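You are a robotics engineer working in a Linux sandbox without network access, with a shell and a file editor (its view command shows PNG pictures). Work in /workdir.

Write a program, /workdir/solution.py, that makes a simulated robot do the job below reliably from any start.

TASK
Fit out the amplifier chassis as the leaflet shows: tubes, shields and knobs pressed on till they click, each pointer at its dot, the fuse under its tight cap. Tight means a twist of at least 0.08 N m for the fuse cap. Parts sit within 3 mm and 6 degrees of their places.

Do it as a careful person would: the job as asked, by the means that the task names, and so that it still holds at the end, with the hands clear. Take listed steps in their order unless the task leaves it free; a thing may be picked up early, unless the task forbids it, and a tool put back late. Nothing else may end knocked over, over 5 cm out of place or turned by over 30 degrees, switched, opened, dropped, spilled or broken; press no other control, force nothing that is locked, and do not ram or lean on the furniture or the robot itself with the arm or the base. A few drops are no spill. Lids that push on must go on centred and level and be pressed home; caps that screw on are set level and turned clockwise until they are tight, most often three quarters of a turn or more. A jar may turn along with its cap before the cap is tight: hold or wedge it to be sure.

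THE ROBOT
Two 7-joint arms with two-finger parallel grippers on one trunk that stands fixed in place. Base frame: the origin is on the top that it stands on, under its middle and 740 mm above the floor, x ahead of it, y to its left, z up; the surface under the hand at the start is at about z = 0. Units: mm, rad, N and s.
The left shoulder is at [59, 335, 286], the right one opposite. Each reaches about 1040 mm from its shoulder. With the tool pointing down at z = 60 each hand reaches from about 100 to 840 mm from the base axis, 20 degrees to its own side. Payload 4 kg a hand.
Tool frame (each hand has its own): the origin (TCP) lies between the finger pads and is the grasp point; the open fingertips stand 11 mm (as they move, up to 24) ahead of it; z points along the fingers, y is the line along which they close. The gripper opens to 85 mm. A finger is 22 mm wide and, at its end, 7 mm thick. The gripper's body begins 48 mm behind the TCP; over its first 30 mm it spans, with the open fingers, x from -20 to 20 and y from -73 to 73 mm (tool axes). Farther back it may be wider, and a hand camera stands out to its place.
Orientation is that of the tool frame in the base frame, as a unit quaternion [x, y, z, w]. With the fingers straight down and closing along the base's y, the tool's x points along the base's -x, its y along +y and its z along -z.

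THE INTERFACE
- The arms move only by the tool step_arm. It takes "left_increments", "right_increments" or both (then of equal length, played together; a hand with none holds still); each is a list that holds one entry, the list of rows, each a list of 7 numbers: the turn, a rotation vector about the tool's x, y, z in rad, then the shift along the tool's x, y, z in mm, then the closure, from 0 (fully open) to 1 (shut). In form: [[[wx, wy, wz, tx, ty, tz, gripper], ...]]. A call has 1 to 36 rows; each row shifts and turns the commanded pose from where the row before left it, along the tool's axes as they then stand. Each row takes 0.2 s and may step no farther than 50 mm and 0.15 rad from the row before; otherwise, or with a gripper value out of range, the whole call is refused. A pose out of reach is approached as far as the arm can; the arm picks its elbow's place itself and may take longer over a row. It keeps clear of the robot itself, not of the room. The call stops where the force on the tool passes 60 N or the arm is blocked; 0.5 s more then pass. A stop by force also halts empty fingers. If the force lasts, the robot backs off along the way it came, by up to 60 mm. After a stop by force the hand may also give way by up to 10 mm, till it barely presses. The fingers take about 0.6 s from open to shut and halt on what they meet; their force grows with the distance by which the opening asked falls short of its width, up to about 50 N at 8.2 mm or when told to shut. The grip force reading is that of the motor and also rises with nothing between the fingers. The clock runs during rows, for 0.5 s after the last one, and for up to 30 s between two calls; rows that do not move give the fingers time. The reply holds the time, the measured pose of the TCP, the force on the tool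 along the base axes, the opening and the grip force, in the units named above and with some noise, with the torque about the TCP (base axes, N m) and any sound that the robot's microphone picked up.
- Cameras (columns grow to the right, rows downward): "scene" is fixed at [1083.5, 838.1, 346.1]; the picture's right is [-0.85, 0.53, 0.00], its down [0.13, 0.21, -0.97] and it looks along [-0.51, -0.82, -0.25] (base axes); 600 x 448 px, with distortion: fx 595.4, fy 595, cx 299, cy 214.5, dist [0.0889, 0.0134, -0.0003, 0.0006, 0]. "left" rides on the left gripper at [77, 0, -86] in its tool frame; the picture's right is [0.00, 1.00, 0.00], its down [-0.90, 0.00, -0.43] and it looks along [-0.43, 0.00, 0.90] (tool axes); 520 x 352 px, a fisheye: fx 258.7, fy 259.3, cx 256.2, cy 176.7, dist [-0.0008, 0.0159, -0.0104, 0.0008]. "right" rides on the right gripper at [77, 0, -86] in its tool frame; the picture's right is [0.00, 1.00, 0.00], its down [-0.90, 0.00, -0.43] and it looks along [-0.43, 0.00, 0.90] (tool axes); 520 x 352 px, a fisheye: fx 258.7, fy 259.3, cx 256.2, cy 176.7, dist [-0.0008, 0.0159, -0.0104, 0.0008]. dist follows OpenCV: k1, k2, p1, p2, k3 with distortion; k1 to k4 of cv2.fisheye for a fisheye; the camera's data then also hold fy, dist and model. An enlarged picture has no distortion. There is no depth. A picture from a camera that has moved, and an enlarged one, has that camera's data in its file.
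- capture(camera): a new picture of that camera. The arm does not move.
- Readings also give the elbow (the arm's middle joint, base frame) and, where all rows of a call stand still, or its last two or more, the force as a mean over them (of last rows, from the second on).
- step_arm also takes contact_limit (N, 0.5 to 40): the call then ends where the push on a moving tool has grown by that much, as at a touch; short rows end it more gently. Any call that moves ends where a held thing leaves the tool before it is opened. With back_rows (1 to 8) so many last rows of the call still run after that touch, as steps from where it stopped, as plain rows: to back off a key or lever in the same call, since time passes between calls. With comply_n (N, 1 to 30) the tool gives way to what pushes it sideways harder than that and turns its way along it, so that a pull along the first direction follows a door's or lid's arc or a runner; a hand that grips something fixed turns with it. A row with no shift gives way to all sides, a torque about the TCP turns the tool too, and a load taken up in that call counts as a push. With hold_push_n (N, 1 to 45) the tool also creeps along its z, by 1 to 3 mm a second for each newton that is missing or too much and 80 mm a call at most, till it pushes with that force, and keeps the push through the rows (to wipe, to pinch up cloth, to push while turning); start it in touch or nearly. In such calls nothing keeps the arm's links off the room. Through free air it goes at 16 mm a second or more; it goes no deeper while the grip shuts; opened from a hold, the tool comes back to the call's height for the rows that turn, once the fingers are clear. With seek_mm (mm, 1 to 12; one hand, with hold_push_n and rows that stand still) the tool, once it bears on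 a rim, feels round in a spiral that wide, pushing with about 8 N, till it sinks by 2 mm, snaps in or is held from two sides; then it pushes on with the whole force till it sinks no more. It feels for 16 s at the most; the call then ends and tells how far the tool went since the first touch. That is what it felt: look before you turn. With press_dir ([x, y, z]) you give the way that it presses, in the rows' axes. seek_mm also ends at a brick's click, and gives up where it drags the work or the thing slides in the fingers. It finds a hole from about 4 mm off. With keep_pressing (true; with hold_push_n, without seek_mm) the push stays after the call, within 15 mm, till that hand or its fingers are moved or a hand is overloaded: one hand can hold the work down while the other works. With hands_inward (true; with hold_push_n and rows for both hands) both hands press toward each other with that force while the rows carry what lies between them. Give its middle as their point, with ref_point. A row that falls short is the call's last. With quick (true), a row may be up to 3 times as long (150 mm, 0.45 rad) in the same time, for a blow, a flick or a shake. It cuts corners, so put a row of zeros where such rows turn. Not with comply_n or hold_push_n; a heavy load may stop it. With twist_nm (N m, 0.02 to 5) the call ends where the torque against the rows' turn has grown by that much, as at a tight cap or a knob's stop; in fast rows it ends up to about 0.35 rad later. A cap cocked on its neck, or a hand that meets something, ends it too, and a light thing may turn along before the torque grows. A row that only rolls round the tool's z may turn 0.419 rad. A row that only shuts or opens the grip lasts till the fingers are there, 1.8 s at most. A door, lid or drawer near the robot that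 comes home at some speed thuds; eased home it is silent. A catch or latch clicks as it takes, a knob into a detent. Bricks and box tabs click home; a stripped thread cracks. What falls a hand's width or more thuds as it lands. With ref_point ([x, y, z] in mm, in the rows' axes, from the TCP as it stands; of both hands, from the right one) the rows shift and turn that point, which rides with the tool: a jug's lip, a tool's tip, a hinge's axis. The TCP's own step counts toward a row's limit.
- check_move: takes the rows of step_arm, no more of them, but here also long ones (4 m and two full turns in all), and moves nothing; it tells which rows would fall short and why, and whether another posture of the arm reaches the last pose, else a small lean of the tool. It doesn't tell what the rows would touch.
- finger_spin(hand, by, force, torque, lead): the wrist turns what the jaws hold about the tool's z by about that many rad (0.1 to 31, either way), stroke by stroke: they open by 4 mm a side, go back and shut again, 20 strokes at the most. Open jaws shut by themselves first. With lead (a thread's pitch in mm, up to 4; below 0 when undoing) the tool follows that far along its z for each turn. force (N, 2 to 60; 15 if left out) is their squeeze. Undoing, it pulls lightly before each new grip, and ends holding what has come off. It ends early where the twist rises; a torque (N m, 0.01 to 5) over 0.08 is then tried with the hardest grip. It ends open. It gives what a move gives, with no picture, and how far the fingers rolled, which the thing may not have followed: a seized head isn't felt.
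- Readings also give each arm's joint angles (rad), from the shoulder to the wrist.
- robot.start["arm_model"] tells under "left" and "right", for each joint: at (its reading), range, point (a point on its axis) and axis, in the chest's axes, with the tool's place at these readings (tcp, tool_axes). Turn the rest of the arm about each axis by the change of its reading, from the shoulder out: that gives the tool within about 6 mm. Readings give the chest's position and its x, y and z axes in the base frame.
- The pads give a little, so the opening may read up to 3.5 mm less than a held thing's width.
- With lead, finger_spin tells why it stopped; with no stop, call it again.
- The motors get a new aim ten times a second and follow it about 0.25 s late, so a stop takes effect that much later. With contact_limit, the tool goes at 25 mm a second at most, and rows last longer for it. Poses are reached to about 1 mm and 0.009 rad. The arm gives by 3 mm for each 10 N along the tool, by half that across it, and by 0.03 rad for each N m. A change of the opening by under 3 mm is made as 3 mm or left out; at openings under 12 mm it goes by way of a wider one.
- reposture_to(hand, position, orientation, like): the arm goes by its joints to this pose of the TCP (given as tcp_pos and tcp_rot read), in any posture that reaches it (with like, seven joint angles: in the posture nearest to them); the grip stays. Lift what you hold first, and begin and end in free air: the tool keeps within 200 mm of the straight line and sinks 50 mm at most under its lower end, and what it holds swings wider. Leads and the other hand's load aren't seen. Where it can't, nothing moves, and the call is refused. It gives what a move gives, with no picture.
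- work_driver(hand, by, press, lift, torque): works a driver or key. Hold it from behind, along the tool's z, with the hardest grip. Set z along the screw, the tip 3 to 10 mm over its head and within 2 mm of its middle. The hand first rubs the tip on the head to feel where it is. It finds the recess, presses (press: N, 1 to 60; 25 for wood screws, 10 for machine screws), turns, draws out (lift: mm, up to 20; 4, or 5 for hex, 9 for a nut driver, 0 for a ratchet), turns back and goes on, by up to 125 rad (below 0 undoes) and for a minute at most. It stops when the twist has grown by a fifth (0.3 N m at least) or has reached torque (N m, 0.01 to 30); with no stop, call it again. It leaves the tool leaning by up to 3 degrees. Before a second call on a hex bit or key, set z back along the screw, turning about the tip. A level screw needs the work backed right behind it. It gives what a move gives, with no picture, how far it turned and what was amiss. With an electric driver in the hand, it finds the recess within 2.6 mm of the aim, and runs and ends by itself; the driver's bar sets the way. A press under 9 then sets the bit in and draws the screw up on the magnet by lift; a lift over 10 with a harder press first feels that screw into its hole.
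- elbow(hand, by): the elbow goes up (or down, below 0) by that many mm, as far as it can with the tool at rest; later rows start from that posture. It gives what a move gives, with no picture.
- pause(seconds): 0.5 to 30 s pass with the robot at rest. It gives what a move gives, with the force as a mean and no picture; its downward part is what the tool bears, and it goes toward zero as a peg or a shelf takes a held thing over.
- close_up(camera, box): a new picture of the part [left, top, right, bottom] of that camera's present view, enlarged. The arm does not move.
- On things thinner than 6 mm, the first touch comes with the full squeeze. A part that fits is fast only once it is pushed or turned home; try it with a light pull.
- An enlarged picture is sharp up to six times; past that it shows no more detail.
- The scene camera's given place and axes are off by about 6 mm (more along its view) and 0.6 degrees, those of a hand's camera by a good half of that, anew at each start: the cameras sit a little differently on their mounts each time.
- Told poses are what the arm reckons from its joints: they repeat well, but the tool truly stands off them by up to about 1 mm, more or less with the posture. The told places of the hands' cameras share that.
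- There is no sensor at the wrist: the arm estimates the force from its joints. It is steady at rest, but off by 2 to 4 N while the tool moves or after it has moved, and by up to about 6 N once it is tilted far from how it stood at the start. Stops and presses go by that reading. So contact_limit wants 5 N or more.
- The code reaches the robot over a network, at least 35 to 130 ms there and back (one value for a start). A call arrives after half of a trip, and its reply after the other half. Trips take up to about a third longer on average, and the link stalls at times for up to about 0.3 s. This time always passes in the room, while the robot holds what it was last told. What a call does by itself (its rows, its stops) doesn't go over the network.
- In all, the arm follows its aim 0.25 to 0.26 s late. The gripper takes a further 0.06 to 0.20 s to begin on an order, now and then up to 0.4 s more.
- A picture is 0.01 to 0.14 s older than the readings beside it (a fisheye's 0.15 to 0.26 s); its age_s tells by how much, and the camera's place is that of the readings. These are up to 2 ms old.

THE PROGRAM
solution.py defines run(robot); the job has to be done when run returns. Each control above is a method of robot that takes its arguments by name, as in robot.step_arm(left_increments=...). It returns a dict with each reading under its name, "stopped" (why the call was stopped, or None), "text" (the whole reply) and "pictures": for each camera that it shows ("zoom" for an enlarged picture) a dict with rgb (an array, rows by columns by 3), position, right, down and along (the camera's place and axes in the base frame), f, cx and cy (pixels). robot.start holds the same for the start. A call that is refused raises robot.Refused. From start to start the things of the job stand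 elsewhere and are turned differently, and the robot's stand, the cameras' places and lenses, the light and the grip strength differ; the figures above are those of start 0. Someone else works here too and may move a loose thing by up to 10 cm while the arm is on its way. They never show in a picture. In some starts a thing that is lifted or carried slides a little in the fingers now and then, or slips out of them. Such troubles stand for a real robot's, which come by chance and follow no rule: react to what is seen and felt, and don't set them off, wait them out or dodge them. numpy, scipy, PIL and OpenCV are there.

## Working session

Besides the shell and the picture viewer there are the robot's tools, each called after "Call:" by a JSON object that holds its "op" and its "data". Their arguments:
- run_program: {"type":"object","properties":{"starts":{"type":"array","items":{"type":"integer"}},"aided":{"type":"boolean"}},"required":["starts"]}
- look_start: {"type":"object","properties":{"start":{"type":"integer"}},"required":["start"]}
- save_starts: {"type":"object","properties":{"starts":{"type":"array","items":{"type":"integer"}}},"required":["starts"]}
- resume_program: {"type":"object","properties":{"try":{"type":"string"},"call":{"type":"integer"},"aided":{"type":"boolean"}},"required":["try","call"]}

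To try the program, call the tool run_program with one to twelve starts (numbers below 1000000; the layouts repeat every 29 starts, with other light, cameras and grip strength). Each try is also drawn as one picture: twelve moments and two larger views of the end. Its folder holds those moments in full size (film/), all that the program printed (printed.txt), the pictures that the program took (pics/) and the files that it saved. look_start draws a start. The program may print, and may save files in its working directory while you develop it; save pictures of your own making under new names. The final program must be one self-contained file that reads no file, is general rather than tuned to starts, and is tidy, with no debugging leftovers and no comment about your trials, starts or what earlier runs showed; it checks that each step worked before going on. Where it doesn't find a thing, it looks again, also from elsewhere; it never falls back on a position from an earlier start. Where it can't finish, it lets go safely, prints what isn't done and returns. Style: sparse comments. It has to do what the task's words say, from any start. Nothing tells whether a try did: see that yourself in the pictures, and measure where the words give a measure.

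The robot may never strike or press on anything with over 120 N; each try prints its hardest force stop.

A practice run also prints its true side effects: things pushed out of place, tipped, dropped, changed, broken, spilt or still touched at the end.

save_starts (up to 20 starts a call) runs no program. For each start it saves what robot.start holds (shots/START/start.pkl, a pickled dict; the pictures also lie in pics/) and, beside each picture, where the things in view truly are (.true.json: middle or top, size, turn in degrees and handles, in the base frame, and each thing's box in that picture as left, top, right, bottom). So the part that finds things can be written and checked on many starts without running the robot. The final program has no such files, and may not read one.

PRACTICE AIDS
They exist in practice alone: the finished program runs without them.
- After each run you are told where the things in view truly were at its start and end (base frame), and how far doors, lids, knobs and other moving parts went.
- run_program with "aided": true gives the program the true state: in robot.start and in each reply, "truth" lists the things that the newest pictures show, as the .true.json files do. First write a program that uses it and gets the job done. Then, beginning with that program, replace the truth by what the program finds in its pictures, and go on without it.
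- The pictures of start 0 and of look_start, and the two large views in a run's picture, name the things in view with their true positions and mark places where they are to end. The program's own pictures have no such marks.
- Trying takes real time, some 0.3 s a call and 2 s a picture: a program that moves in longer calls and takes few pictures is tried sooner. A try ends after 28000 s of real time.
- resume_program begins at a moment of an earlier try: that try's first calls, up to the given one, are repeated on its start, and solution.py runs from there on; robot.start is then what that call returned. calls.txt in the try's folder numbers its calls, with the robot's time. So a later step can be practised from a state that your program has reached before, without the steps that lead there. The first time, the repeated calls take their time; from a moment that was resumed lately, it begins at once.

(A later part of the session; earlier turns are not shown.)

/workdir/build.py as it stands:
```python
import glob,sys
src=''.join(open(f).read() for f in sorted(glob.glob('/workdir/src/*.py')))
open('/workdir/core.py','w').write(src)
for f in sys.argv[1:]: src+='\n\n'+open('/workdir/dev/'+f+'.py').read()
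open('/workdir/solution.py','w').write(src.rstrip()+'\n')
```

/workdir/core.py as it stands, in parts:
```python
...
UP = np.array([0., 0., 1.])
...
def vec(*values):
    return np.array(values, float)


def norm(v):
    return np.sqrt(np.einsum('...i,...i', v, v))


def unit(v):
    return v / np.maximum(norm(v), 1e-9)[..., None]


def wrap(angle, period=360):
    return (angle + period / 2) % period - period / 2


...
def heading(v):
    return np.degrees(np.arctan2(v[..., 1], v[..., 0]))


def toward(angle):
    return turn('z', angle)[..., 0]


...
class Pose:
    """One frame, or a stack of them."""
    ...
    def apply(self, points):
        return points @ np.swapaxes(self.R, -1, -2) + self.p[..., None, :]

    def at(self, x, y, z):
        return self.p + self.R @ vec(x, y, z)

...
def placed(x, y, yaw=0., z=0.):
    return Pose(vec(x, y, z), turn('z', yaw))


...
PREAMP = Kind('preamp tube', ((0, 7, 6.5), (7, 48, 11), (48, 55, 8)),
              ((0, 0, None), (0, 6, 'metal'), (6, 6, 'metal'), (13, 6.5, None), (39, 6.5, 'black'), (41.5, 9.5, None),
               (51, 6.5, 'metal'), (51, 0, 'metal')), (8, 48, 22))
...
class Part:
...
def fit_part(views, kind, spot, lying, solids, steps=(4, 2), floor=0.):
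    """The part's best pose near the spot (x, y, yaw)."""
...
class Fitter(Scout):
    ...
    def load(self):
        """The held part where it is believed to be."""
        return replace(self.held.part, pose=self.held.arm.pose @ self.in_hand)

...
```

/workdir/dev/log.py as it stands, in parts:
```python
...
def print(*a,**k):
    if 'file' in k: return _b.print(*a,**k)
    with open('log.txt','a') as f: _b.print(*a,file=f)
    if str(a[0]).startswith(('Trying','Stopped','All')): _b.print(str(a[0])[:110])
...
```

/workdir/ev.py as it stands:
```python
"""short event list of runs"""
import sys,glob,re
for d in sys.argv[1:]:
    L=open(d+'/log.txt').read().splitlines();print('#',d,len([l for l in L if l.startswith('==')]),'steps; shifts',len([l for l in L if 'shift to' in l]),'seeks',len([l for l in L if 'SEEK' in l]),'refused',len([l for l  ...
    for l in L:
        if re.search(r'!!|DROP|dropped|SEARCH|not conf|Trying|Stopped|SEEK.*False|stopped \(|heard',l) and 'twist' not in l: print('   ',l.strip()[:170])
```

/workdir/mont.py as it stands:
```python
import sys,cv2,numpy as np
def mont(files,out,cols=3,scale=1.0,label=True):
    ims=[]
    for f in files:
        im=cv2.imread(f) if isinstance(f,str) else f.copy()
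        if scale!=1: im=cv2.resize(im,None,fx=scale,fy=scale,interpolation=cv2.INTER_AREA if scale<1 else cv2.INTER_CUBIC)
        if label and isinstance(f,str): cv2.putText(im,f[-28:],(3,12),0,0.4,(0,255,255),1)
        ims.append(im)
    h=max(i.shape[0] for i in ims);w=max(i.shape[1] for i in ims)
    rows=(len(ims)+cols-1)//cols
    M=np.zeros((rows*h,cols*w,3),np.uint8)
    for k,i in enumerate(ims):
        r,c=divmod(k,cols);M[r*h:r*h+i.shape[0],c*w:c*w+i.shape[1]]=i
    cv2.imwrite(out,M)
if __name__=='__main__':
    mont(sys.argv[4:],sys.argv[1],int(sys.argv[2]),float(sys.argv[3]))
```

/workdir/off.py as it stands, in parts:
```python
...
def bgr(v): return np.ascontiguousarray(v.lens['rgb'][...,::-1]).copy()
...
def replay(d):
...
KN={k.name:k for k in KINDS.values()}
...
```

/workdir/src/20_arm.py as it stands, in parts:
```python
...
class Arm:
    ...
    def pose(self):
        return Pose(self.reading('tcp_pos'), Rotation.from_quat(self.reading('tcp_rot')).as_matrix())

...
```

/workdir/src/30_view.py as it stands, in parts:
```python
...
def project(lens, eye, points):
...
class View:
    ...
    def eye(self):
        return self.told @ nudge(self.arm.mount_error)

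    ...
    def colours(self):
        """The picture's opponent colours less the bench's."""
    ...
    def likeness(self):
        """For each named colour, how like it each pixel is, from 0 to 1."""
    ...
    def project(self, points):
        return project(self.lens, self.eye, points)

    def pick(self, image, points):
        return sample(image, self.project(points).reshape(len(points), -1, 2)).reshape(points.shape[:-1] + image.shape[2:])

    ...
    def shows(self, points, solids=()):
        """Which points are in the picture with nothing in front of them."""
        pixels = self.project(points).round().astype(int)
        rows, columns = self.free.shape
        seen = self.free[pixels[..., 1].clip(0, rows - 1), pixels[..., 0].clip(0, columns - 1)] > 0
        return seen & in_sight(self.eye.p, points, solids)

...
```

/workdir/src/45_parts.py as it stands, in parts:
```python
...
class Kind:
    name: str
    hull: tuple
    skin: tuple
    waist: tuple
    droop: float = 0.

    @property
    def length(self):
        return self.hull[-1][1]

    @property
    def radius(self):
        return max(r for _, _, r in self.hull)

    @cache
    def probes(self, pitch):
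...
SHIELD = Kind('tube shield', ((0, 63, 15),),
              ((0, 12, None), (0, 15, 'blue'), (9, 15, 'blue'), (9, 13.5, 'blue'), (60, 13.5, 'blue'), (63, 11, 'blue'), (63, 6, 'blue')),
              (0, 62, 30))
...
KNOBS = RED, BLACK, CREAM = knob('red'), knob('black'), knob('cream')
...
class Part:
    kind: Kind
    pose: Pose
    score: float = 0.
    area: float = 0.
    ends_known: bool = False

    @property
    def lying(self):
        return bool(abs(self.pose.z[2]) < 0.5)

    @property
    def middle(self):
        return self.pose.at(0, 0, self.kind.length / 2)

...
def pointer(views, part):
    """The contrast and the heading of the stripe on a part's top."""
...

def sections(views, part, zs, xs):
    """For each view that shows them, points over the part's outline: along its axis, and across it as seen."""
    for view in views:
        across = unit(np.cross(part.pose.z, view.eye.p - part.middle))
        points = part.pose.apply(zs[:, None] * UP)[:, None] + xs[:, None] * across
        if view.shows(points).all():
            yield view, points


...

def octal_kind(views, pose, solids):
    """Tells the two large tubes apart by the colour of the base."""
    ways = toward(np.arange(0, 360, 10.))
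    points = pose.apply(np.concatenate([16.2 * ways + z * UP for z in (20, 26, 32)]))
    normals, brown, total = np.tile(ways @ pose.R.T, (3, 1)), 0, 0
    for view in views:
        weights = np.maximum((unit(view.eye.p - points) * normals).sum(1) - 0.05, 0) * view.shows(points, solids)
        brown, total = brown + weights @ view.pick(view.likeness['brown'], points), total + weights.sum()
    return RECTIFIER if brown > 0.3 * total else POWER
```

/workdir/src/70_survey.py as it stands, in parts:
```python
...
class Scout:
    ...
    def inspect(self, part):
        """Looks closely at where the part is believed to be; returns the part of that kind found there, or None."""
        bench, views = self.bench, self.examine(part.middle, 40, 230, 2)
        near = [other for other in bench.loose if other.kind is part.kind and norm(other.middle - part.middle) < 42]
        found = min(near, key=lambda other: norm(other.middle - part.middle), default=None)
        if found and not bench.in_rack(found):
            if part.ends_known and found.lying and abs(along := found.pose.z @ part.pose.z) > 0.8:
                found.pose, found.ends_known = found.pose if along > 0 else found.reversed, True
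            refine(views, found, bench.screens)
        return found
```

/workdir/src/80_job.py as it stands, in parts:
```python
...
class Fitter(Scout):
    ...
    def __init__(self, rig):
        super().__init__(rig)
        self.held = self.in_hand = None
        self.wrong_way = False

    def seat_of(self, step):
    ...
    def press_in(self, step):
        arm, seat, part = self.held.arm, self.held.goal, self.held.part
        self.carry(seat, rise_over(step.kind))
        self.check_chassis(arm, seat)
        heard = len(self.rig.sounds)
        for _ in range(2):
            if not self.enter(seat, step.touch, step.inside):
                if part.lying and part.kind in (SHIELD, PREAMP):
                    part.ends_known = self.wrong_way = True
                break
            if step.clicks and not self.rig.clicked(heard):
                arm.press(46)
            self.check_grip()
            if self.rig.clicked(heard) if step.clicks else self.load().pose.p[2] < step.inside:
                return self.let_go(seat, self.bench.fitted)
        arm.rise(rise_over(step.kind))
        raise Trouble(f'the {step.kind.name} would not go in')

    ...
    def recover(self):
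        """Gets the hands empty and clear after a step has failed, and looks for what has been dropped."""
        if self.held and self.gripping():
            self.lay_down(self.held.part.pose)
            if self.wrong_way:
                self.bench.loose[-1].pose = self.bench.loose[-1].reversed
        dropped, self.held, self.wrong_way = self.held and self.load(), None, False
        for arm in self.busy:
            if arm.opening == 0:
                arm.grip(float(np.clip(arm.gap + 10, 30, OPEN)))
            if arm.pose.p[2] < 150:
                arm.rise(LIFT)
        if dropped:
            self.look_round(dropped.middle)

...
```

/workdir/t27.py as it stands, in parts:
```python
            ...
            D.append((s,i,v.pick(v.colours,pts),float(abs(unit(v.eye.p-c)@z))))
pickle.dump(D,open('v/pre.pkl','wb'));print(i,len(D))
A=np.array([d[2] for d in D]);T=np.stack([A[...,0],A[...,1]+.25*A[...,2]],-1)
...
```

```bash
cd /workdir; python3 ev.py runs/028_start{0,1,2,3,5}; echo; head -40 runs/028_start4/log.txt | cut -c1-220
```

```text
# runs/028_start0 15 steps; shifts 3 seeks 6 refused 3 strokes 1096 ['== cream knob call 816 cpu 66']
    Trying again: the power tube slipped out.
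    DROP 137 power tube from [ 597. -337.   16.] at [ 596. -337.   66.] seats True
    dropped now [([602.0, -343.0, 16.0], 92)]
    [held] power tube [ 0.6  0.  -3.4] tilt 88 / 92.0 yaw 0 !!
    SEEK 397 5 False
    [held] tube shield [ 2.   3.  27.9] tilt 119 / 90.0 yaw 0 !!
    [held] tube shield [ 0.7 -0.7  1.3] tilt 4 / 0.1 yaw 0 !!
    SEEK 528 5 False
    [pick] black knob [ 1.   0.8 -0.5] tilt 0 / 0.0 yaw 6 !!
    call 767 ['stopped (left hand): the held thing left the tool; the commanded pose ']
    Trying again: the arm was held up on its way.
    DROP 767 black knob from [516. 432.  10.] at [620. 337.  73.] seats True
    dropped now [([553.0, 416.0, 9.0], 0)]
# runs/028_start1 15 steps; shifts 4 seeks 3 refused 1 strokes 1092 ['== cream knob call 742 cpu 61']
    Trying again: the tube shield slipped out.
    DROP 372 tube shield from [416. 796.  15.] at [416. 796.  65.] seats True
    dropped now [([376.0, 735.0, 15.0], 90)]
# runs/028_start2 15 steps; shifts 4 seeks 9 refused 4 strokes 1079 ['== cream knob call 772 cpu 65']
    SEEK 404 5 False
    [pick] red knob [-0.5  0.3 -0.5] tilt 0 / 0.0 yaw 6 !!
    [held] red knob [-0.4 -0.2 -0.8] tilt 0 / 0.2 yaw 5 !!
    [pick] cream knob [-0.5 -0.2 -0.5] tilt 0 / 0.0 yaw -5 !!
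    [held] cream knob [-0.   0.5 -0.3] tilt 0 / 0.2 yaw -5 !!
# runs/028_start3 6 steps; shifts 13 seeks 3 refused 0 strokes 0 ['== preamp tube call 290 cpu 34']
    [pick] preamp tube [ 0.  -5.7  0. ] tilt 90 / 90.0 yaw 0 !!
    [held] preamp tube [1.1 5.5 0. ] tilt 90 / 90.0 yaw 0 !!
    [pick] preamp tube [-1.5 -5.2  0. ] tilt 90 / 90.0 yaw 0 !!
    [held] preamp tube [ 1.2  5.8 -0.9] tilt 90 / 90.2 yaw 0 !!
    [pick] preamp tube [-1.  -4.7  0. ] tilt 90 / 90.0 yaw 0 !!
    [held] preamp tube [1.1 5.7 0.2] tilt 90 / 90.2 yaw 0 !!
    [pick] preamp tube [-0.5 -4.7  0. ] tilt 90 / 90.0 yaw 0 !!
    [held] preamp tube [ 1.2  4.6 -0.6] tilt 90 / 90.1 yaw 0 !!
    [pick] preamp tube [-1.5 -5.2  0. ] tilt 90 / 90.0 yaw 0 !!
    [held] preamp tube [ 1.   5.2 -0.1] tilt 90 / 89.9 yaw 0 !!
    [pick] preamp tube [0.5 4.3 0. ] tilt 90 / 90.0 yaw 0 !!
    [held] preamp tube [-0.1  1.5 -4.3] tilt 179 / 0.1 yaw 0 !!
    SEEK 528 5 False
    SEEK 534 7 False
    SEEK 540 10 False
    Trying again: the preamp tube would not go in.
    [held] preamp tube [0.8 2.4 1.4] tilt 83 / 89.9 yaw 0 !!
    Stopped: the preamp tube could not be fitted. Not done: preamp tube, tube shield, tube shield, tube shield, fuse, fuse cap, red knob, black knob, black knob, cream knob.
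# runs/028_start5 15 steps; shifts 6 seeks 5 refused 4 strokes 1091 ['== cream knob call 862 cpu 88']
    Trying again: the power tube has been moved.
    call 432 ['heard: thud', 'stopped (left hand): the held thing left the tool; the commanded pose ']
    Trying again: the arm was held up on its way.
    DROP 432 tube shield from [424. 329.  15.] at [463. 275. 255.] seats True
    dropped now [([561.0, 261.0, 15.0], 90)]
    SEARCH 498 85
    Trying again: no tube shield could be taken.
    [pick] black knob [-0.5  0.7 -0.5] tilt 0 / 0.0 yaw 8 !!
    [held] black knob [ 0.9  0.6 -0.7] tilt 0 / 0.1 yaw 8 !!

== rectifier tube call 91 cpu 20
  100 rectifier tube right seat [ 664. -236.   48.]  cost 8 score 0.55
   [pick] rectifier tube [0.6 0.8 0. ] tilt 0 / 0.0 yaw 0 
   [held] rectifier tube [0.4 0.6 0.1] tilt 0 / 0.2 yaw 0 
   release off [-0.  -0.5 -0. ]
== power tube call 122 cpu 22
  128 power tube right shift to [481. 338.] [ 668. -369.   16.] L cost 23 score 0.56
   [pick] power tube [ 1.5  0.3 -0.5] tilt 92 / 92.0 yaw 0 
Trying again: no free way for the arm.
   [held] power tube [ 0.9  0.3 -0.3] tilt 92 / 92.0 yaw 0 
   release off [ 0.1 -0.  -0.1]
  150 power tube right shift to [384. 280.] [ 608. -171.   16.] L cost 33 score 0.47
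   [pick] power tube [-0.5  1.8 -0.5] tilt 92 / 92.0 yaw 0 
   [held] power tube [ 0.3  1.4 -0.3] tilt 92 / 91.9 yaw 0 
   release off [-0.2  0.8 -0.2]
   not confirmed power tube [392. 323.  16.] 1.0 view 44 [('black knob', array([386., 293.,  10.]), np.float64(0.39))]
Trying again: a power tube is not where it was.
  200 power tube right shift to [498. 375.] [ 668. -371.   16.] L cost 24 score 0.56
   [pick] power tube [-0.5  1.8 -0.5] tilt 92 / 92.0 yaw 0 
   [held] power tube [ 0.  -0.  -0.8] tilt 92 / 92.1 yaw 0 
   release off [ 0.7  0.6 -0.1]
  229 power tube right seat [465. 347.  16.] L cost 11 score 0.56
Trying again: no free way for the arm.
  240 power tube right seat [464. 347.  16.] L cost 11 score 0.56
Trying again: no free way for the arm.
  251 power tube right seat [465. 347.  16.] L cost 11 score 0.56
   [pick] power tube [-1.  -0.3 -0.5] tilt 92 / 92.0 yaw 0 
Trying again: no free way for the arm.
   [held] power tube [-1.  -0.5 -1.1] tilt 92 / 91.8 yaw 0 
   release off [1.3 1.4 1.9]
  287 power tube right seat [466. 348.  16.] L cost 11 score 0.56
   [pick] power tube [ 0.  -0.8 -0.5] tilt 92 / 92.0 yaw 0 
Trying again: no free way for the arm.
   [held] power tube [-0.  -0.7 -0.3] tilt 92 / 91.8 yaw 0 
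   release off [0.6 0.7 0.1]
  324 power tube right seat [466. 348.  16.] L cost 11 score 0.59
   [pick] power tube [ 0.5 -0.3 -0.5] tilt 92 / 92.0 yaw 0 
  REFUSED 344 [531. 367. 364.] [ 0.83  0.77  0.01  0.99 -0.83  0.6  -0.66] [1.264, 0.949, 0.017, 1.436, -1.178, -0.56, 0.792] reposture_to was refused: it found no way there; nothing moved
  REFUSED 345 [531. 367. 364.] [ 0.83  0.77  0.01  0.99 -0.83  0.6  -0.66] [1.042, 0.86, 0.002, 1.216, -1.428, 0.005, 0.497] reposture_to was refused: it found no way there; nothing moved
   [held] power tube [0.6 0.6 0.2] tilt 0 / 0.2 yaw 0 
```

```bash
cd /workdir && export OMP_NUM_THREADS=1 OPENBLAS_NUM_THREADS=1 && cat > t32.py <<'E'
"""rectified strips of lying preamps in close views -> v/pre.pkl"""
from off import *
import sys
def noted(v):
    n=v.d['note'];return n and Part(KN[n[0]],Pose(np.array(n[1]),np.array(n[2])))
out=[]
for d in sys.argv[1:]:
    s,rig,V,C,wide,close=replay(d);last=None
    for i,v in enumerate(V):
        p=noted(v)
        if not p or p.kind is not PREAMP or not p.lying or v.d['tag'] not in('examine','inspect','confirm'): continue
        T=[t for t in v.d['truth'] if t['name']=='preamp tube' and norm(np.array(t['centre'])-p.middle)<10]
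        if not T: continue
        out.append((d,i,np.array(T[0]['centre']),heading(p.pose.z)))
pickle.dump(out,open('v/pre.pkl','wb'));print(len(out))
ims=[];cache={}
for d,i,c,h in out:
    if d not in cache: cache={d:replay(d)}
    v=cache[d][2][i];ax=toward(h);ac=unit(np.cross(ax,v.eye.p-c))
    P=c+np.arange(-36,36,.3)[None,:,None]*ax+np.arange(-15,15,.3)[:,None,None]*ac
    im=v.pick(v.image,P)[...,::-1];im=np.clip(im*150/np.percentile(im,80),0,255).astype(np.uint8).copy()
    cv2.putText(im,f"{d[-10:].replace('_start','/')} {i+1}{v.d['tag'][0]}",(2,10),0,.35,(0,255,255));ims.append(im)
mont(ims[::2][:48],'v/m.png',6,1)
E
python3 t32.py runs/025_start9 runs/027_start{0,2} runs/028_start{0,1,2,3,5}
```

```text
80
```

View /workdir/v/m.png

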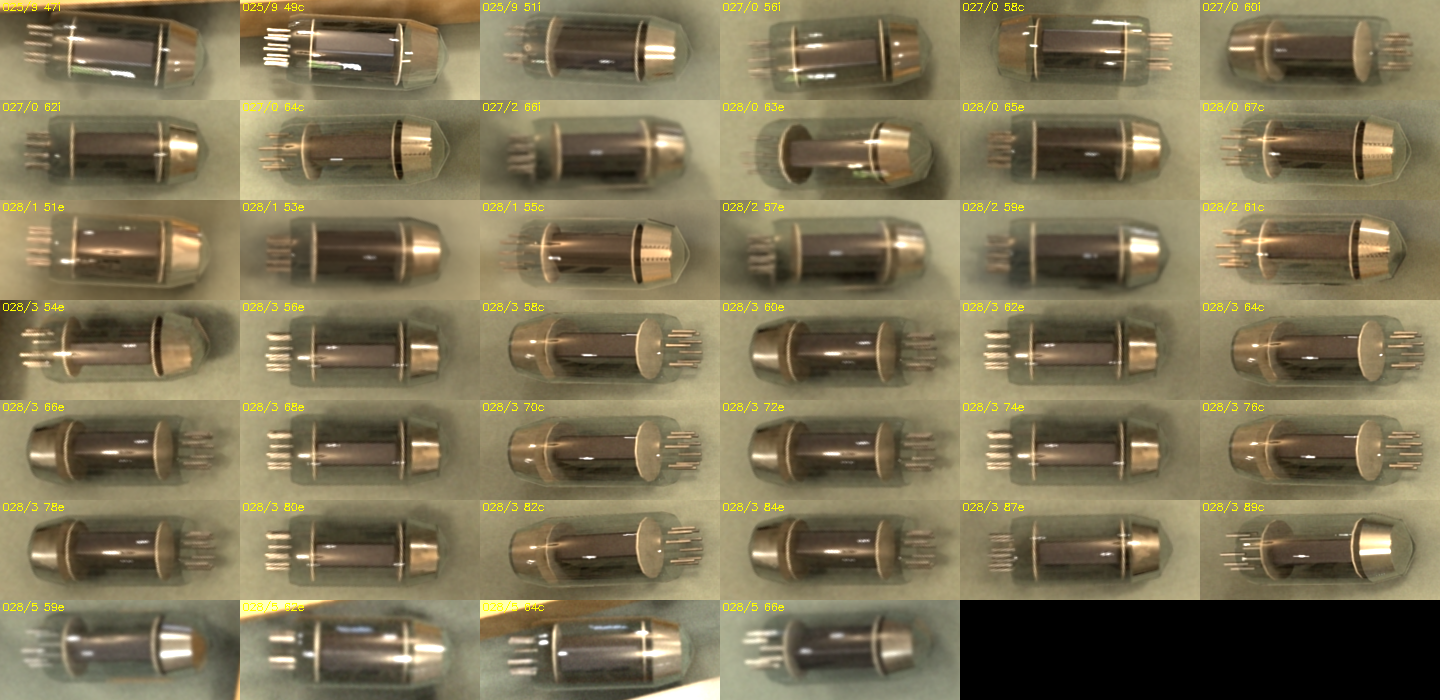

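```bash
cd /workdir && export OMP_NUM_THREADS=1 OPENBLAS_NUM_THREADS=1 && cat > t33.py <<'E'
from off import *
out=pickle.load(open('v/pre.pkl','rb'));cache={};R=[];maps=[]
for d,i,c,h in out:
    if d not in cache: cache={d:replay(d)}
    v=cache[d][2][i]
    fits=[fit_part([v],PREAMP,vec(*c[:2],h+f),True,[],(2,1,.5)) for f in(0,180)]
    fits.sort(key=lambda f:abs((f.middle-c)@f.pose.z));g=fits[0];er=[round((f.middle-c)@f.pose.z,1) for f in fits]
    mid=(fits[0].pose.at(0,0,26)+fits[1].pose.at(0,0,26))/2;ax=unit(fits[0].pose.z-fits[1].pose.z);ac=unit(np.cross(ax,v.eye.p-c))
    zs=np.arange(-32,32.1,.5);xs=np.arange(-14,14.1,.5)
    P=mid+zs[None,:,None]*ax+xs[:,None,None]*ac
    M=v.pick(v.likeness['metal'],P);Bn=v.pick(v.likeness['bench'],P);col=v.pick(v.colours,P);L=col[...,0];tint=col[...,1]+.25*col[...,2]
    G=np.abs(np.gradient(L,axis=0));
    def f(A,z0,z1,x0,x1):
        m=(np.abs(xs)>=x0)&(np.abs(xs)<=x1);return A[m][:,(zs>=z0)&(zs<=z1)].mean()-A[m][:,(zs<=-z0)&(zs>=-z1)].mean()
    R.append([g.score-fits[1].score,f(M,17,21,5,8.5),f(M,16,20,0,8.5),-f(Bn,16,21,0,8.5),f(tint,16,21,0,8.5)*10,f(L,16,21,0,7),-f(G,22,27,0,6)*10,np.degrees(np.arcsin(unit(v.eye.p-c)@ax))])
    maps.append(np.dstack([M,1-Bn,G*5,tint*6,L+.5]))
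    print(d[-10:],i+1,v.d['tag'][0],er,np.round(R[-1],2)) if min(R[-1][1:5])<.1 or er[0]>2.5 or abs(er[1])<3 else 0
R=np.array(R);print('mean',R.mean(0),'\nsd',R.std(0),'\nneg',(R<0).sum(0),'min',R.min(0))
m=np.array(maps);A=m-m[:,:,::-1];t=A.mean(0)/(A.std(0)+.03)
im=np.vstack([np.hstack([m.mean(0)[...,k]*255,128+60*t[...,k]]) for k in range(5)]).clip(0,255).astype('u1')
cv2.imwrite('v/m.png',cv2.resize(im,None,fx=2.5,fy=2.5))
E
python3 t33.py
```

```text
025_start9 47 i [np.float64(-0.8), np.float64(5.0)] [0.02 0.2  0.01 0.12 0.16 0.13 0.71 1.33]
025_start9 48 i [np.float64(-4.5), np.float64(-6.0)] [  0.04  -0.21  -0.18  -0.13  -0.06   0.02   0.95 -24.43]
025_start9 49 c [np.float64(-0.1), np.float64(5.0)] [-0.01 -0.19 -0.22 -0.22 -0.15  0.11  2.07 -1.89]
025_start9 50 i [np.float64(0.2), np.float64(4.7)] [ 0.06  0.04  0.33  0.26  0.26  0.29 -0.07 -2.38]
025_start9 52 c [np.float64(-1.0), np.float64(-6.7)] [-0.07 -0.28 -0.36 -0.32 -0.27  0.    0.25 14.2 ]
027_start0 60 i [np.float64(0.5), np.float64(1.5)] [  0.09   0.51   0.7    0.6    0.54  -0.03  -0.4  -19.02]
028_start1 52 c [np.float64(-0.3), np.float64(-0.3)] [-0.08 -0.78 -0.5  -0.53 -0.47 -0.05 -0.45 29.14]
028_start1 55 c [np.float64(-1.7), np.float64(-7.5)] [-0.04 -0.39 -0.43 -0.41 -0.4   0.09  0.21 14.86]
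028_start2 58 c [np.float64(1.2), np.float64(-3.2)] [-0.07 -0.77 -0.8  -0.71 -0.56 -0.16 -2.29 26.49]
028_start2 61 c [np.float64(0.5), np.float64(-4.1)] [ 0.02 -0.51 -0.52 -0.45 -0.48 -0.04  0.47 14.47]
028_start3 57 e [np.float64(-3.5), np.float64(-7.1)] [ 0.   -0.09 -0.2  -0.1  -0.16  0.05  1.6  17.98]
028_start3 58 c [np.float64(-0.8), np.float64(2.4)] [  0.07   0.63   0.76   0.7    0.66  -0.04   0.3  -27.63]
028_start3 63 e [np.float64(-3.5), np.float64(-7.6)] [ 0.   -0.05 -0.19 -0.08 -0.16  0.07  1.6  17.51]
028_start3 64 c [np.float64(1.1), np.float64(-1.4)] [-0.07 -0.45 -0.57 -0.56 -0.56  0.02 -0.47 27.65]
028_start3 66 e [np.float64(-1.0), np.float64(2.4)] [  0.1    0.7    0.77   0.7    0.63  -0.14  -0.52 -19.17]
028_start3 72 e [np.float64(-1.6), np.float64(2.5)] [  0.1    0.6    0.75   0.66   0.59  -0.12  -0.31 -19.02]
028_start3 76 c [np.float64(0.9), np.float64(-2.5)] [-0.06 -0.61 -0.75 -0.69 -0.66  0.03 -0.44 27.92]
028_start3 81 e [np.float64(-3.7), np.float64(-7.5)] [ 0.01 -0.06 -0.12  0.01 -0.11  0.04  1.47 18.14]
028_start3 82 c [np.float64(-1.2), np.float64(2.7)] [  0.07   0.58   0.75   0.68   0.67  -0.05   0.34 -27.73]
028_start5 58 e [np.float64(1.0), np.float64(2.0)] [ 0.06  0.5   0.51  0.52  0.41  0.43 -0.24  0.4 ]
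028_start5 59 e [np.float64(0.3), np.float64(2.8)] [ 0.05  0.45  0.62  0.67  0.44  0.32  0.19 20.16]
028_start5 60 c [np.float64(0.9), np.float64(-8.0)] [-0.07 -0.16 -0.27 -0.08  0.03 -0.11  0.06 12.16]
028_start5 65 e [np.float64(1.8), np.float64(2.2)] [ 0.06  0.27  0.49  0.43  0.32  0.42 -0.01 -0.99]
028_start5 66 e [np.float64(2.4), np.float64(-2.8)] [ -0.04  -0.48  -0.51  -0.46  -0.51   0.14  -0.28 -20.9 ]
028_start5 67 c [np.float64(1.8), np.float64(2.8)] [ -0.04  -0.46  -0.56  -0.54  -0.53   0.16  -0.97 -16.76]
mean [0.04 0.26 0.36 0.35 0.29 0.07 0.01 4.11] 
sd [ 0.05  0.36  0.41  0.38  0.35  0.24  0.65 15.77] 
neg [14 15 15 14 14 28 48 37] min [ -0.08  -0.78  -0.8   -0.71  -0.66  -0.58  -2.29 -27.73]
```

```bash
cd /workdir && export OMP_NUM_THREADS=1 OPENBLAS_NUM_THREADS=1 && cat > t34.py <<'E'
from off import *
out=pickle.load(open('v/pre.pkl','rb'));cache={};G={}
PROF={'a':[(12.7,9.5),(13.3,9.5),(13.4,0),(15,0),(15.1,6),(38,6),(38.6,9.5),(39.4,9.5),(42,9.7),(50.5,7),(50.6,0)]}
def sil(prof,zs,xs,slant):
    z=np.arange(prof[0][0],prof[-1][0],.3);r=np.interp(z,*zip(*prof))
    w=np.sqrt(np.maximum(r[:,None]**2-xs**2,0))
    return ((np.abs(zs[:,None,None]-z[:,None])<w*slant+.3)&(w>0)).any(1)
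ims=[]
for d,i,c,h in out:
    if d not in cache: cache={d:replay(d)}
    v=cache[d][2][i];key=(d[-10:],tuple((c/12).round()));g=G.setdefault(key,[h]);h=h+180*(abs(wrap(h-g[0]))>90)
    f=fit_part([v],PREAMP,vec(*c[:2],h),True,[],(2,1,.5));ax=f.pose.z;ray=unit(v.eye.p-c);ac=unit(np.cross(ax,ray));sl=abs(ray@ax)/np.sqrt(1-(ray@ax)**2)
    zs=np.arange(-40,40.1,.5);xs=np.arange(-12,12.1,.5)
    P=f.middle+zs[:,None,None]*ax+xs[:,None]*ac
    M=v.pick(v.likeness['metal'],P);L=v.pick(v.colours[...,0],P);K=v.pick(v.likeness['black'],P)
    tz=np.arange(-4,58.1,.5);S=sil(PROF['a'],tz,xs,sl).astype('f4');pins=sil([(0,5.5),(7,5.5)],tz,xs,sl);T=np.maximum(S,.5*pins).astype('f4')
    res=[cv2.matchTemplate(np.ascontiguousarray(M[::k]),T,cv2.TM_CCOEFF_NORMED)[:,0] for k in(1,-1)]
    g.append((i+1,round(float(res[0].max()-res[1].max()),2),round(float(max(r.max() for r in res)),2),round(np.degrees(np.arcsin(ray@ax)))))
    k=res[1].max()>res[0].max();ims.append(cv2.cvtColor((np.vstack([M[::1-2*k][res[k].argmax():][:len(tz)].T,T.T])*255).astype('u1'),8))
for k,g in G.items(): print(k[0],[x[1:] for x in g[1:]] if len(g)<8 else [x[1] for x in g[1:]])
mont(ims[::2],'v/m.png',8,1.3)
E
python3 t34.py
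```

```text
Traceback (most recent call last):
  File "/workdir/t34.py", line 19, in <module>
    k=res[1].max()>res[0].max();ims.append(cv2.cvtColor((np.vstack([M[::1-2*k][res[k].argmax():][:len(tz)].T,T.T])*255).astype('u1'),8))
                                                                               ~~~^^^
TypeError: list indices must be integers or slices, not numpy.bool
```

View /workdir/v/m.png

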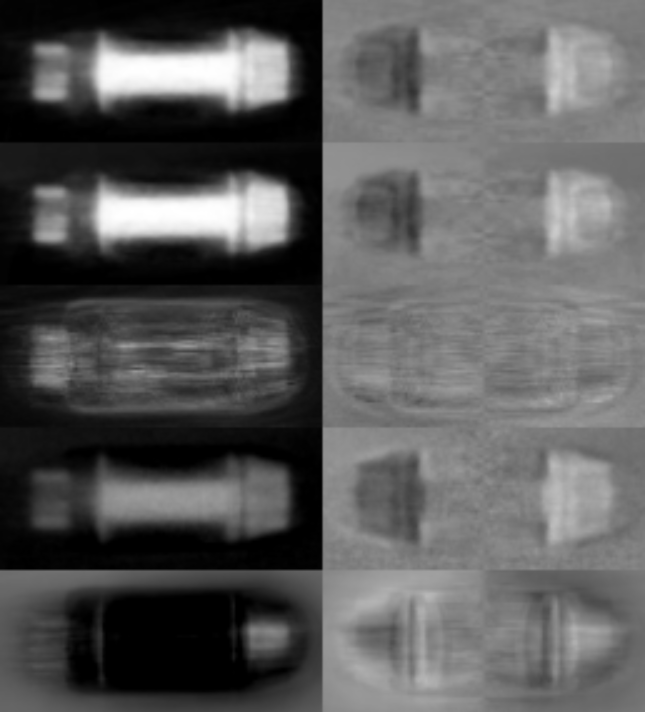

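```bash
cd /workdir && export OMP_NUM_THREADS=1 OPENBLAS_NUM_THREADS=1 && sed -i 's/k=res\[1\].max()>res\[0\].max()/k=int(res[1].max()>res[0].max())/' t34.py && python3 t34.py
```

```text
025_start9 [(0.03, 0.5, 1), (0.08, 0.76, -25), (-0.05, 0.67, -3)]
025_start9 [(0.02, 0.72, -2), (0.05, 0.81, 12), (0.06, 0.8, 14)]
027_start0 [(0.1, 0.75, 2), (0.04, 0.72, 26), (0.1, 0.76, -3)]
027_start0 [(-0.15, 0.74, -5), (-0.12, 0.76, 19), (-0.02, 0.59, -27)]
027_start0 [(0.07, 0.73, -2), (0.01, 0.7, 22), (0.09, 0.7, 15)]
027_start2 [(0.09, 0.7, -1), (0.11, 0.78, -11)]
028_start0 [(0.11, 0.76, 2), (0.04, 0.72, 26), (0.07, 0.73, -3)]
028_start0 [(0.07, 0.81, -5), (0.05, 0.78, 18), (0.1, 0.8, 15)]
028_start1 [(0.08, 0.76, -1), (0.05, 0.77, -2), (0.15, 0.59, -29)]
028_start1 [(0.06, 0.78, -7), (0.05, 0.81, 22), (0.07, 0.83, 15)]
028_start2 [(0.09, 0.7, -2), (0.12, 0.77, -11), (0.12, 0.79, -26)]
028_start2 [(0.04, 0.74, -2), (0.11, 0.76, 12), (0.09, 0.72, 14)]
028_start3 [(0.05, 0.69, 0), (0.06, 0.71, 15), (0.01, 0.65, 26)]
028_start3 [0.05, 0.07, 0.12, -0.24, -0.13, 0.02, 0.05, 0.06, 0.12, -0.22, -0.14, 0.02, 0.06, 0.05, 0.13, -0.23, -0.12, 0.02, 0.06, 0.06, 0.11, -0.25, -0.12, 0.02, 0.05, 0.06, 0.1, -0.26, -0.12, -0.09, -0.25, -0.16, 0.01]
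028_start5 [(0.12, 0.68, 0), (0.13, 0.75, 20), (0.09, 0.67, 12)]
028_start5 [(0.07, 0.7, -1), (-0.02, 0.71, 6), (0.05, 0.56, 2)]
028_start5 [(0.03, 0.79, -1), (0.03, 0.8, 21), (0.11, 0.82, 17)]
```

```bash
cd /workdir && export OMP_NUM_THREADS=1 OPENBLAS_NUM_THREADS=1 && cat > t35.py <<'E'
from off import *
out=pickle.load(open('v/pre.pkl','rb'));cache={};D=[]
for d,i,c,h in out:
    if d not in cache: cache={d:replay(d)}
    v=cache[d][2][i]
    f=fit_part([v],PREAMP,vec(*c[:2],h),True,[],(2,1,.5));ax=f.pose.z;ray=unit(v.eye.p-c);ac=unit(np.cross(ax,ray))
    zs=np.arange(-40,40.1,.5);xs=np.arange(-12,12.1,.5)
    P=f.middle+zs[:,None,None]*ax+xs[:,None]*ac
    D.append(dict(run=d[-10:],i=i+1,tag=v.d['tag'][0],c=c,ax=ax,off=(f.middle-c)@ax,s=ray@ax,M=v.pick(v.likeness['metal'],P),C=v.pick(v.colours,P)))
pickle.dump(D,open('v/pre2.pkl','wb'))
E
python3 t35.py; cat > t36.py <<'E'
from off import *
D=pickle.load(open('v/pre2.pkl','rb'));xs=np.arange(-12,12.1,.5);tz=np.arange(-4,58.1,.5)
def sil(prof,slant):
    z=np.arange(prof[0][0],prof[-1][0],.3);r=np.interp(z,*zip(*prof))
    w=np.sqrt(np.maximum(r[:,None]**2-xs**2,0))
    return ((np.abs(tz[:,None,None]-z[:,None])<w*slant+.3)&(w>0)).any(1).astype('f4')
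def margins(d,wl,wp,rp,zone):
    sl=abs(d['s'])/np.sqrt(1-d['s']**2)
    plate=sil([(15,rp),(37,rp)],sl);mica=np.maximum(sil([(12.6,9.5),(13.4,9.5)],sl),sil([(38.6,9.5),(39.4,9.5)],sl));dome=sil([(42,9.7),(50.5,7)],sl);pins=sil([(0,5.8),(7,5.8)],sl)
    T=np.max([plate,mica,dome,wp*pins],0);L=np.clip(d['C'][...,0],-.9,.1)
    TL=-sil([(7,9.5),(39,9.5)],0)*.4-plate*.6+.3*dome
    r=[]
    for k in(1,-1):
        a=cv2.matchTemplate(np.ascontiguousarray(d['M'][::k]),T,cv2.TM_CCOEFF_NORMED)[:,0];b=cv2.matchTemplate(np.ascontiguousarray(L[::k]),TL.astype('f4'),cv2.TM_CCOEFF_NORMED)[:,0]
        t=a+wl*b;r.append((t.max(),(-40+t.argmax()*.5+4+27.5)*k+d['off']))
    return r[0][0]-r[1][0],max(r)[1]
base=np.array([margins(d,0,.5,6,0)[0] for d in D]);lab=[]
for j,d in enumerate(D):
    near=[k for k,e in enumerate(D) if e['run']==d['run'] and abs(k-j)<3 and norm(e['c']-d['c'])<2 and abs(e['ax']@d['ax'])>.99]
    lab.append(np.sign(sum(base[k]*(D[k]['ax']@d['ax']) for k in near)))
for wl,wp,rp in[(0,.5,6),(0,.3,6),(0,.7,6),(0,.5,7),(.5,.5,6),(1,.5,6),(1,.5,7),(2,.5,6),(50,.5,6)]:
    r=np.array([margins(d,wl,wp,rp,0) for d in D]);m=r[:,0]*lab/(1+wl);print(wl,wp,rp,'mean',m.mean().round(3),'sd',m.std().round(3),'low',np.sort(m)[:8].round(3).tolist(),'along err',np.abs(r[:,1]).mean().round(1),np.abs(r[:,1]).max().round(1))
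E
python3 t36.py
```

```text
0 0.5 6 mean 0.081 sd 0.049 low [-0.028, -0.027, -0.024, -0.006, -0.006, -0.004, -0.002, 0.008] along err 0.8 7.5
0 0.3 6 mean 0.068 sd 0.058 low [-0.038, -0.036, -0.036, -0.024, -0.02, -0.015, -0.011, -0.007] along err 0.9 7.5
0 0.7 6 mean 0.087 sd 0.042 low [-0.032, -0.018, -0.016, 0.0, 0.006, 0.009, 0.01, 0.016] along err 0.8 4.1
0 0.5 7 mean 0.064 sd 0.048 low [-0.027, -0.02, -0.015, -0.004, -0.003, 0.0, 0.006, 0.007] along err 0.8 5.1
0.5 0.5 6 mean 0.081 sd 0.044 low [-0.011, -0.008, 0.003, 0.004, 0.011, 0.016, 0.019, 0.021] along err 1.0 7.6
1 0.5 6 mean 0.061 sd 0.052 low [-0.064, -0.052, -0.052, -0.044, -0.013, -0.012, -0.012, -0.006] along err 1.2 7.6
1 0.5 7 mean 0.059 sd 0.052 low [-0.082, -0.076, -0.049, -0.041, -0.011, -0.01, -0.009, -0.009] along err 1.2 7.6
2 0.5 6 mean 0.037 sd 0.061 low [-0.122, -0.09, -0.054, -0.049, -0.049, -0.047, -0.047, -0.047] along err 1.8 9.9
50 0.5 6 mean -0.015 sd 0.085 low [-0.243, -0.202, -0.196, -0.195, -0.193, -0.192, -0.187, -0.172] along err 4.3 11.1
```

```bash
cd /workdir && export OMP_NUM_THREADS=1 OPENBLAS_NUM_THREADS=1 && cat >> t36.py <<'E'
print()
def tex(d):
    sl=abs(d['s'])/np.sqrt(1-d['s']**2)
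    plate=sil([(15,6),(37,6)],sl);mica=np.maximum(sil([(12.6,9.5),(13.4,9.5)],sl),sil([(38.6,9.5),(39.4,9.5)],sl));dome=sil([(42,9.7),(50.5,7)],sl);pins=sil([(0,5.8),(7,5.8)],sl)
    T=np.max([plate,mica,dome,.7*pins],0);r=[]
    for k in(1,-1):
        a=cv2.matchTemplate(np.ascontiguousarray(d['M'][::k]),T,cv2.TM_CCOEFF_NORMED)[:,0];o=a.argmax();L=d['C'][::k][o:o+len(tz),:,0]
        def e(z0,z1,mode):
            p=L[(tz>=z0)&(tz<=z1)].mean(0);h=np.abs(p-ndimage.gaussian_filter1d(p,1.5))[np.abs(xs)<=6];return np.log((np.median(h) if mode else h.mean())+.004)
        r.append([a.max(),e(1,5,1),e(1,5,0),e(1,5,1)-e(45,49,1),e(1,5,0)-e(45,49,0)])
    return np.subtract(*r)
X=np.array([tex(d) for d in D])*np.array(lab)[:,None];tags=np.array([d['tag'] for d in D]);sl=np.array([abs(d['s']) for d in D])
for name,m in(('all',sl<2),('steep',sl<.15),('confirm',tags=='c')): print(name,m.sum(),X[m].mean(0),X[m].std(0),X[m].min(0))
for w in(.02,.04,.08):
    y=X[:,0]+w*X[:,1];print(w,y.mean().round(3),y.std().round(3),np.sort(y)[:5].round(3).tolist())
E
python3 t36.py | tail -6
```

```text
all 80 [0.09 1.65 1.6  2.14 1.92] [0.04 0.94 0.97 1.3  1.31] [-0.03 -0.37 -0.46 -0.91 -1.1 ]
steep 34 [0.1  2.01 1.98 2.46 2.38] [0.04 0.79 0.84 0.91 0.96] [-0.03  0.54  0.1   0.47  0.13]
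confirm 26 [0.07 1.54 1.58 2.41 2.35] [0.05 0.97 0.88 1.72 1.61] [-0.03  0.06  0.15  0.25  0.06]
0.02 0.12 0.041 [0.019, 0.021, 0.022, 0.035, 0.045]
0.04 0.153 0.047 [0.027, 0.049, 0.06, 0.067, 0.069]
0.08 0.219 0.074 [0.037, 0.058, 0.077, 0.086, 0.09]
```

```bash
cd /workdir && export OMP_NUM_THREADS=1 OPENBLAS_NUM_THREADS=1 && python3 - <<'E'
def sub(f,a,b):
    s=open(f).read();assert a in s,(f,a);open(f,'w').write(s.replace(a,b,1))
P='src/45_parts.py'
s=open(P).read();a=s.index('def sections(');b=s.index('def octal_kind(')
s=s[:a]+'''def strip(view, part, zs, xs):
    """Points over a part's outline: along its axis, and across it as the view sees it."""
    across = unit(np.cross(part.pose.z, view.eye.p - part.middle))
    return part.pose.apply(zs[:, None] * UP)[:, None] + xs[:, None] * across


def shield_rightness(view, part):
    """How much wider a lying shield looks at its foot than at its top."""
    zs = vec(3, 5, 7, 56, 58, 60)
    points = strip(view, part, zs, np.arange(-17.5, 17.6, 0.5))
    return view.shows(points).all() * view.pick(view.likeness['blue'], points).sum(1) @ np.sign(30 - zs) / 240


def preamp_rightness(view, part):
    """How well a lying preamp tube shows its outline this way round, with striped pins at its foot."""
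    zs, xs = np.arange(-12, 66.1, 0.5), np.arange(-12, 12.1, 0.5)
    points, slant = strip(view, part, zs, xs), abs(unit(view.eye.p - part.middle) @ part.pose.z)
    rings = [(z, 5.8, 0.7) for z in range(8)] + [(z, 6, 1) for z in range(15, 38)] + [(13, 9.5, 1), (39, 9.5, 1)] \\
        + [(z, 9.7 - 0.32 * (z - 42), 1) for z in range(42, 51)]
    outline = np.max([cover * (np.hypot((zs[16:-16, None] - z) / (0.6 + slant * r), xs / r) < 1) for z, r, cover in rings], 0)
    match = cv2.matchTemplate(view.pick(view.likeness['metal'], points), outline.astype(np.float32), cv2.TM_CCOEFF_NORMED)
    pins = view.pick(view.colours[..., 0], points[match.argmax() + 10:][:9]).mean(0)
    stripes = np.median(np.abs(pins - ndimage.gaussian_filter1d(pins, 1.5))[np.abs(xs) <= 6])
    return view.shows(points).all() * (match.max() + 0.04 * np.log(stripes + 0.004))


def refine(views, part, solids):
    """Sets a part's pose as finely as close views allow."""
    rightness = part.lying and {SHIELD: shield_rightness, PREAMP: preamp_rightness}.get(part.kind)
    fits = [fit_part(views, part.kind, part.spot + [0, 0, flip], part.lying, solids, (2, 1, 0.5), part.floor)
            for flip in (0, 180)[:1 + bool(rightness)]]
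    if rightness:
        part.certainty += sum(rightness(view, fits[0]) - rightness(view, fits[1]) for view in views)
    part.pose, part.certainty = fits[int(part.certainty < 0)].pose, abs(part.certainty)
    if part.kind in KNOBS:
        part.pose = placed(*part.pose.p[:2], pointer(views, part)[1], part.pose.p[2])


'''+s[b:]
open(P,'w').write(s)
sub(P,"    ends_known: bool = False\n","    certainty: float = 0.\n")
sub('src/70_survey.py','''            if part.ends_known and found.lying and abs(along := found.pose.z @ part.pose.z) > 0.8:
                found.pose, found.ends_known = found.pose if along > 0 else found.reversed, True
''','''            found.certainty = part.certainty * round(found.pose.z @ part.pose.z) * found.lying
''')
s=open(P).read();a=s.index('    @property\n    def reversed');b=s.index('    @property\n    def evidence');open(P,'w').write(s[:a]+s[b:])
J='src/80_job.py'
sub(J,'''                if part.lying and part.kind in (SHIELD, PREAMP):
                    part.ends_known = self.wrong_way = True
''','''                part.certainty = -1
''')
sub(J,'''            if self.wrong_way:
                self.bench.loose[-1].pose = self.bench.loose[-1].reversed
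        dropped, self.held, self.wrong_way = self.held and self.load(), None, False
''','''        dropped, self.held = self.held and self.load(), None
''')
sub(J,"        self.wrong_way = False\n","")
sub(P,"    part.pose, part.certainty = fits[int(part.certainty < 0)].pose, abs(part.certainty)\n","    part.pose, part.certainty = fits[-int(part.certainty < 0)].pose, abs(part.certainty)\n")
E
python3 build.py hooks log
cat >> off.py <<'E'
def noted(v):
    n=v.d['note'];return n and Part(KN[n[0]],Pose(np.array(n[1]),np.array(n[2])))
def truth_near(v,p,r=10):
    n={'fuse':'cartridge fuse'}.get(p.kind.name,p.kind.name.replace(' knob',' pointer knob'))
    T=[t for t in v.d['truth'] or [] if t['name']==n and norm(np.array(t['centre'])-p.middle)<r];return T[0] if T else None
E
cat > t37.py <<'E'
from off import *
import sys
ims=[]
for d in sys.argv[1:]:
    s,rig,V,C,wide,close=replay(d);last=None
    for i,v in enumerate(V):
        p=noted(v)
        if not p or p.kind not in KNOBS: continue
        c=v.project(p.middle[None])[0];r=22*v.lens['f']/norm(p.middle-v.eye.p)
        im=cv2.warpAffine(bgr(v),np.array([[70/r,0,70-c[0]*70/r],[0,70/r,70-c[1]*70/r]]),(140,140),flags=cv2.INTER_CUBIC)
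        cv2.putText(im,f"{s} {i+1}{v.d['tag'][:2]}",(2,10),0,.35,(0,255,255));ims.append(im)
mont(ims[:48],'v/m.png',8,1.3)
E
python3 t37.py runs/028_start{1,2,5}
```

```text
(no output)
```

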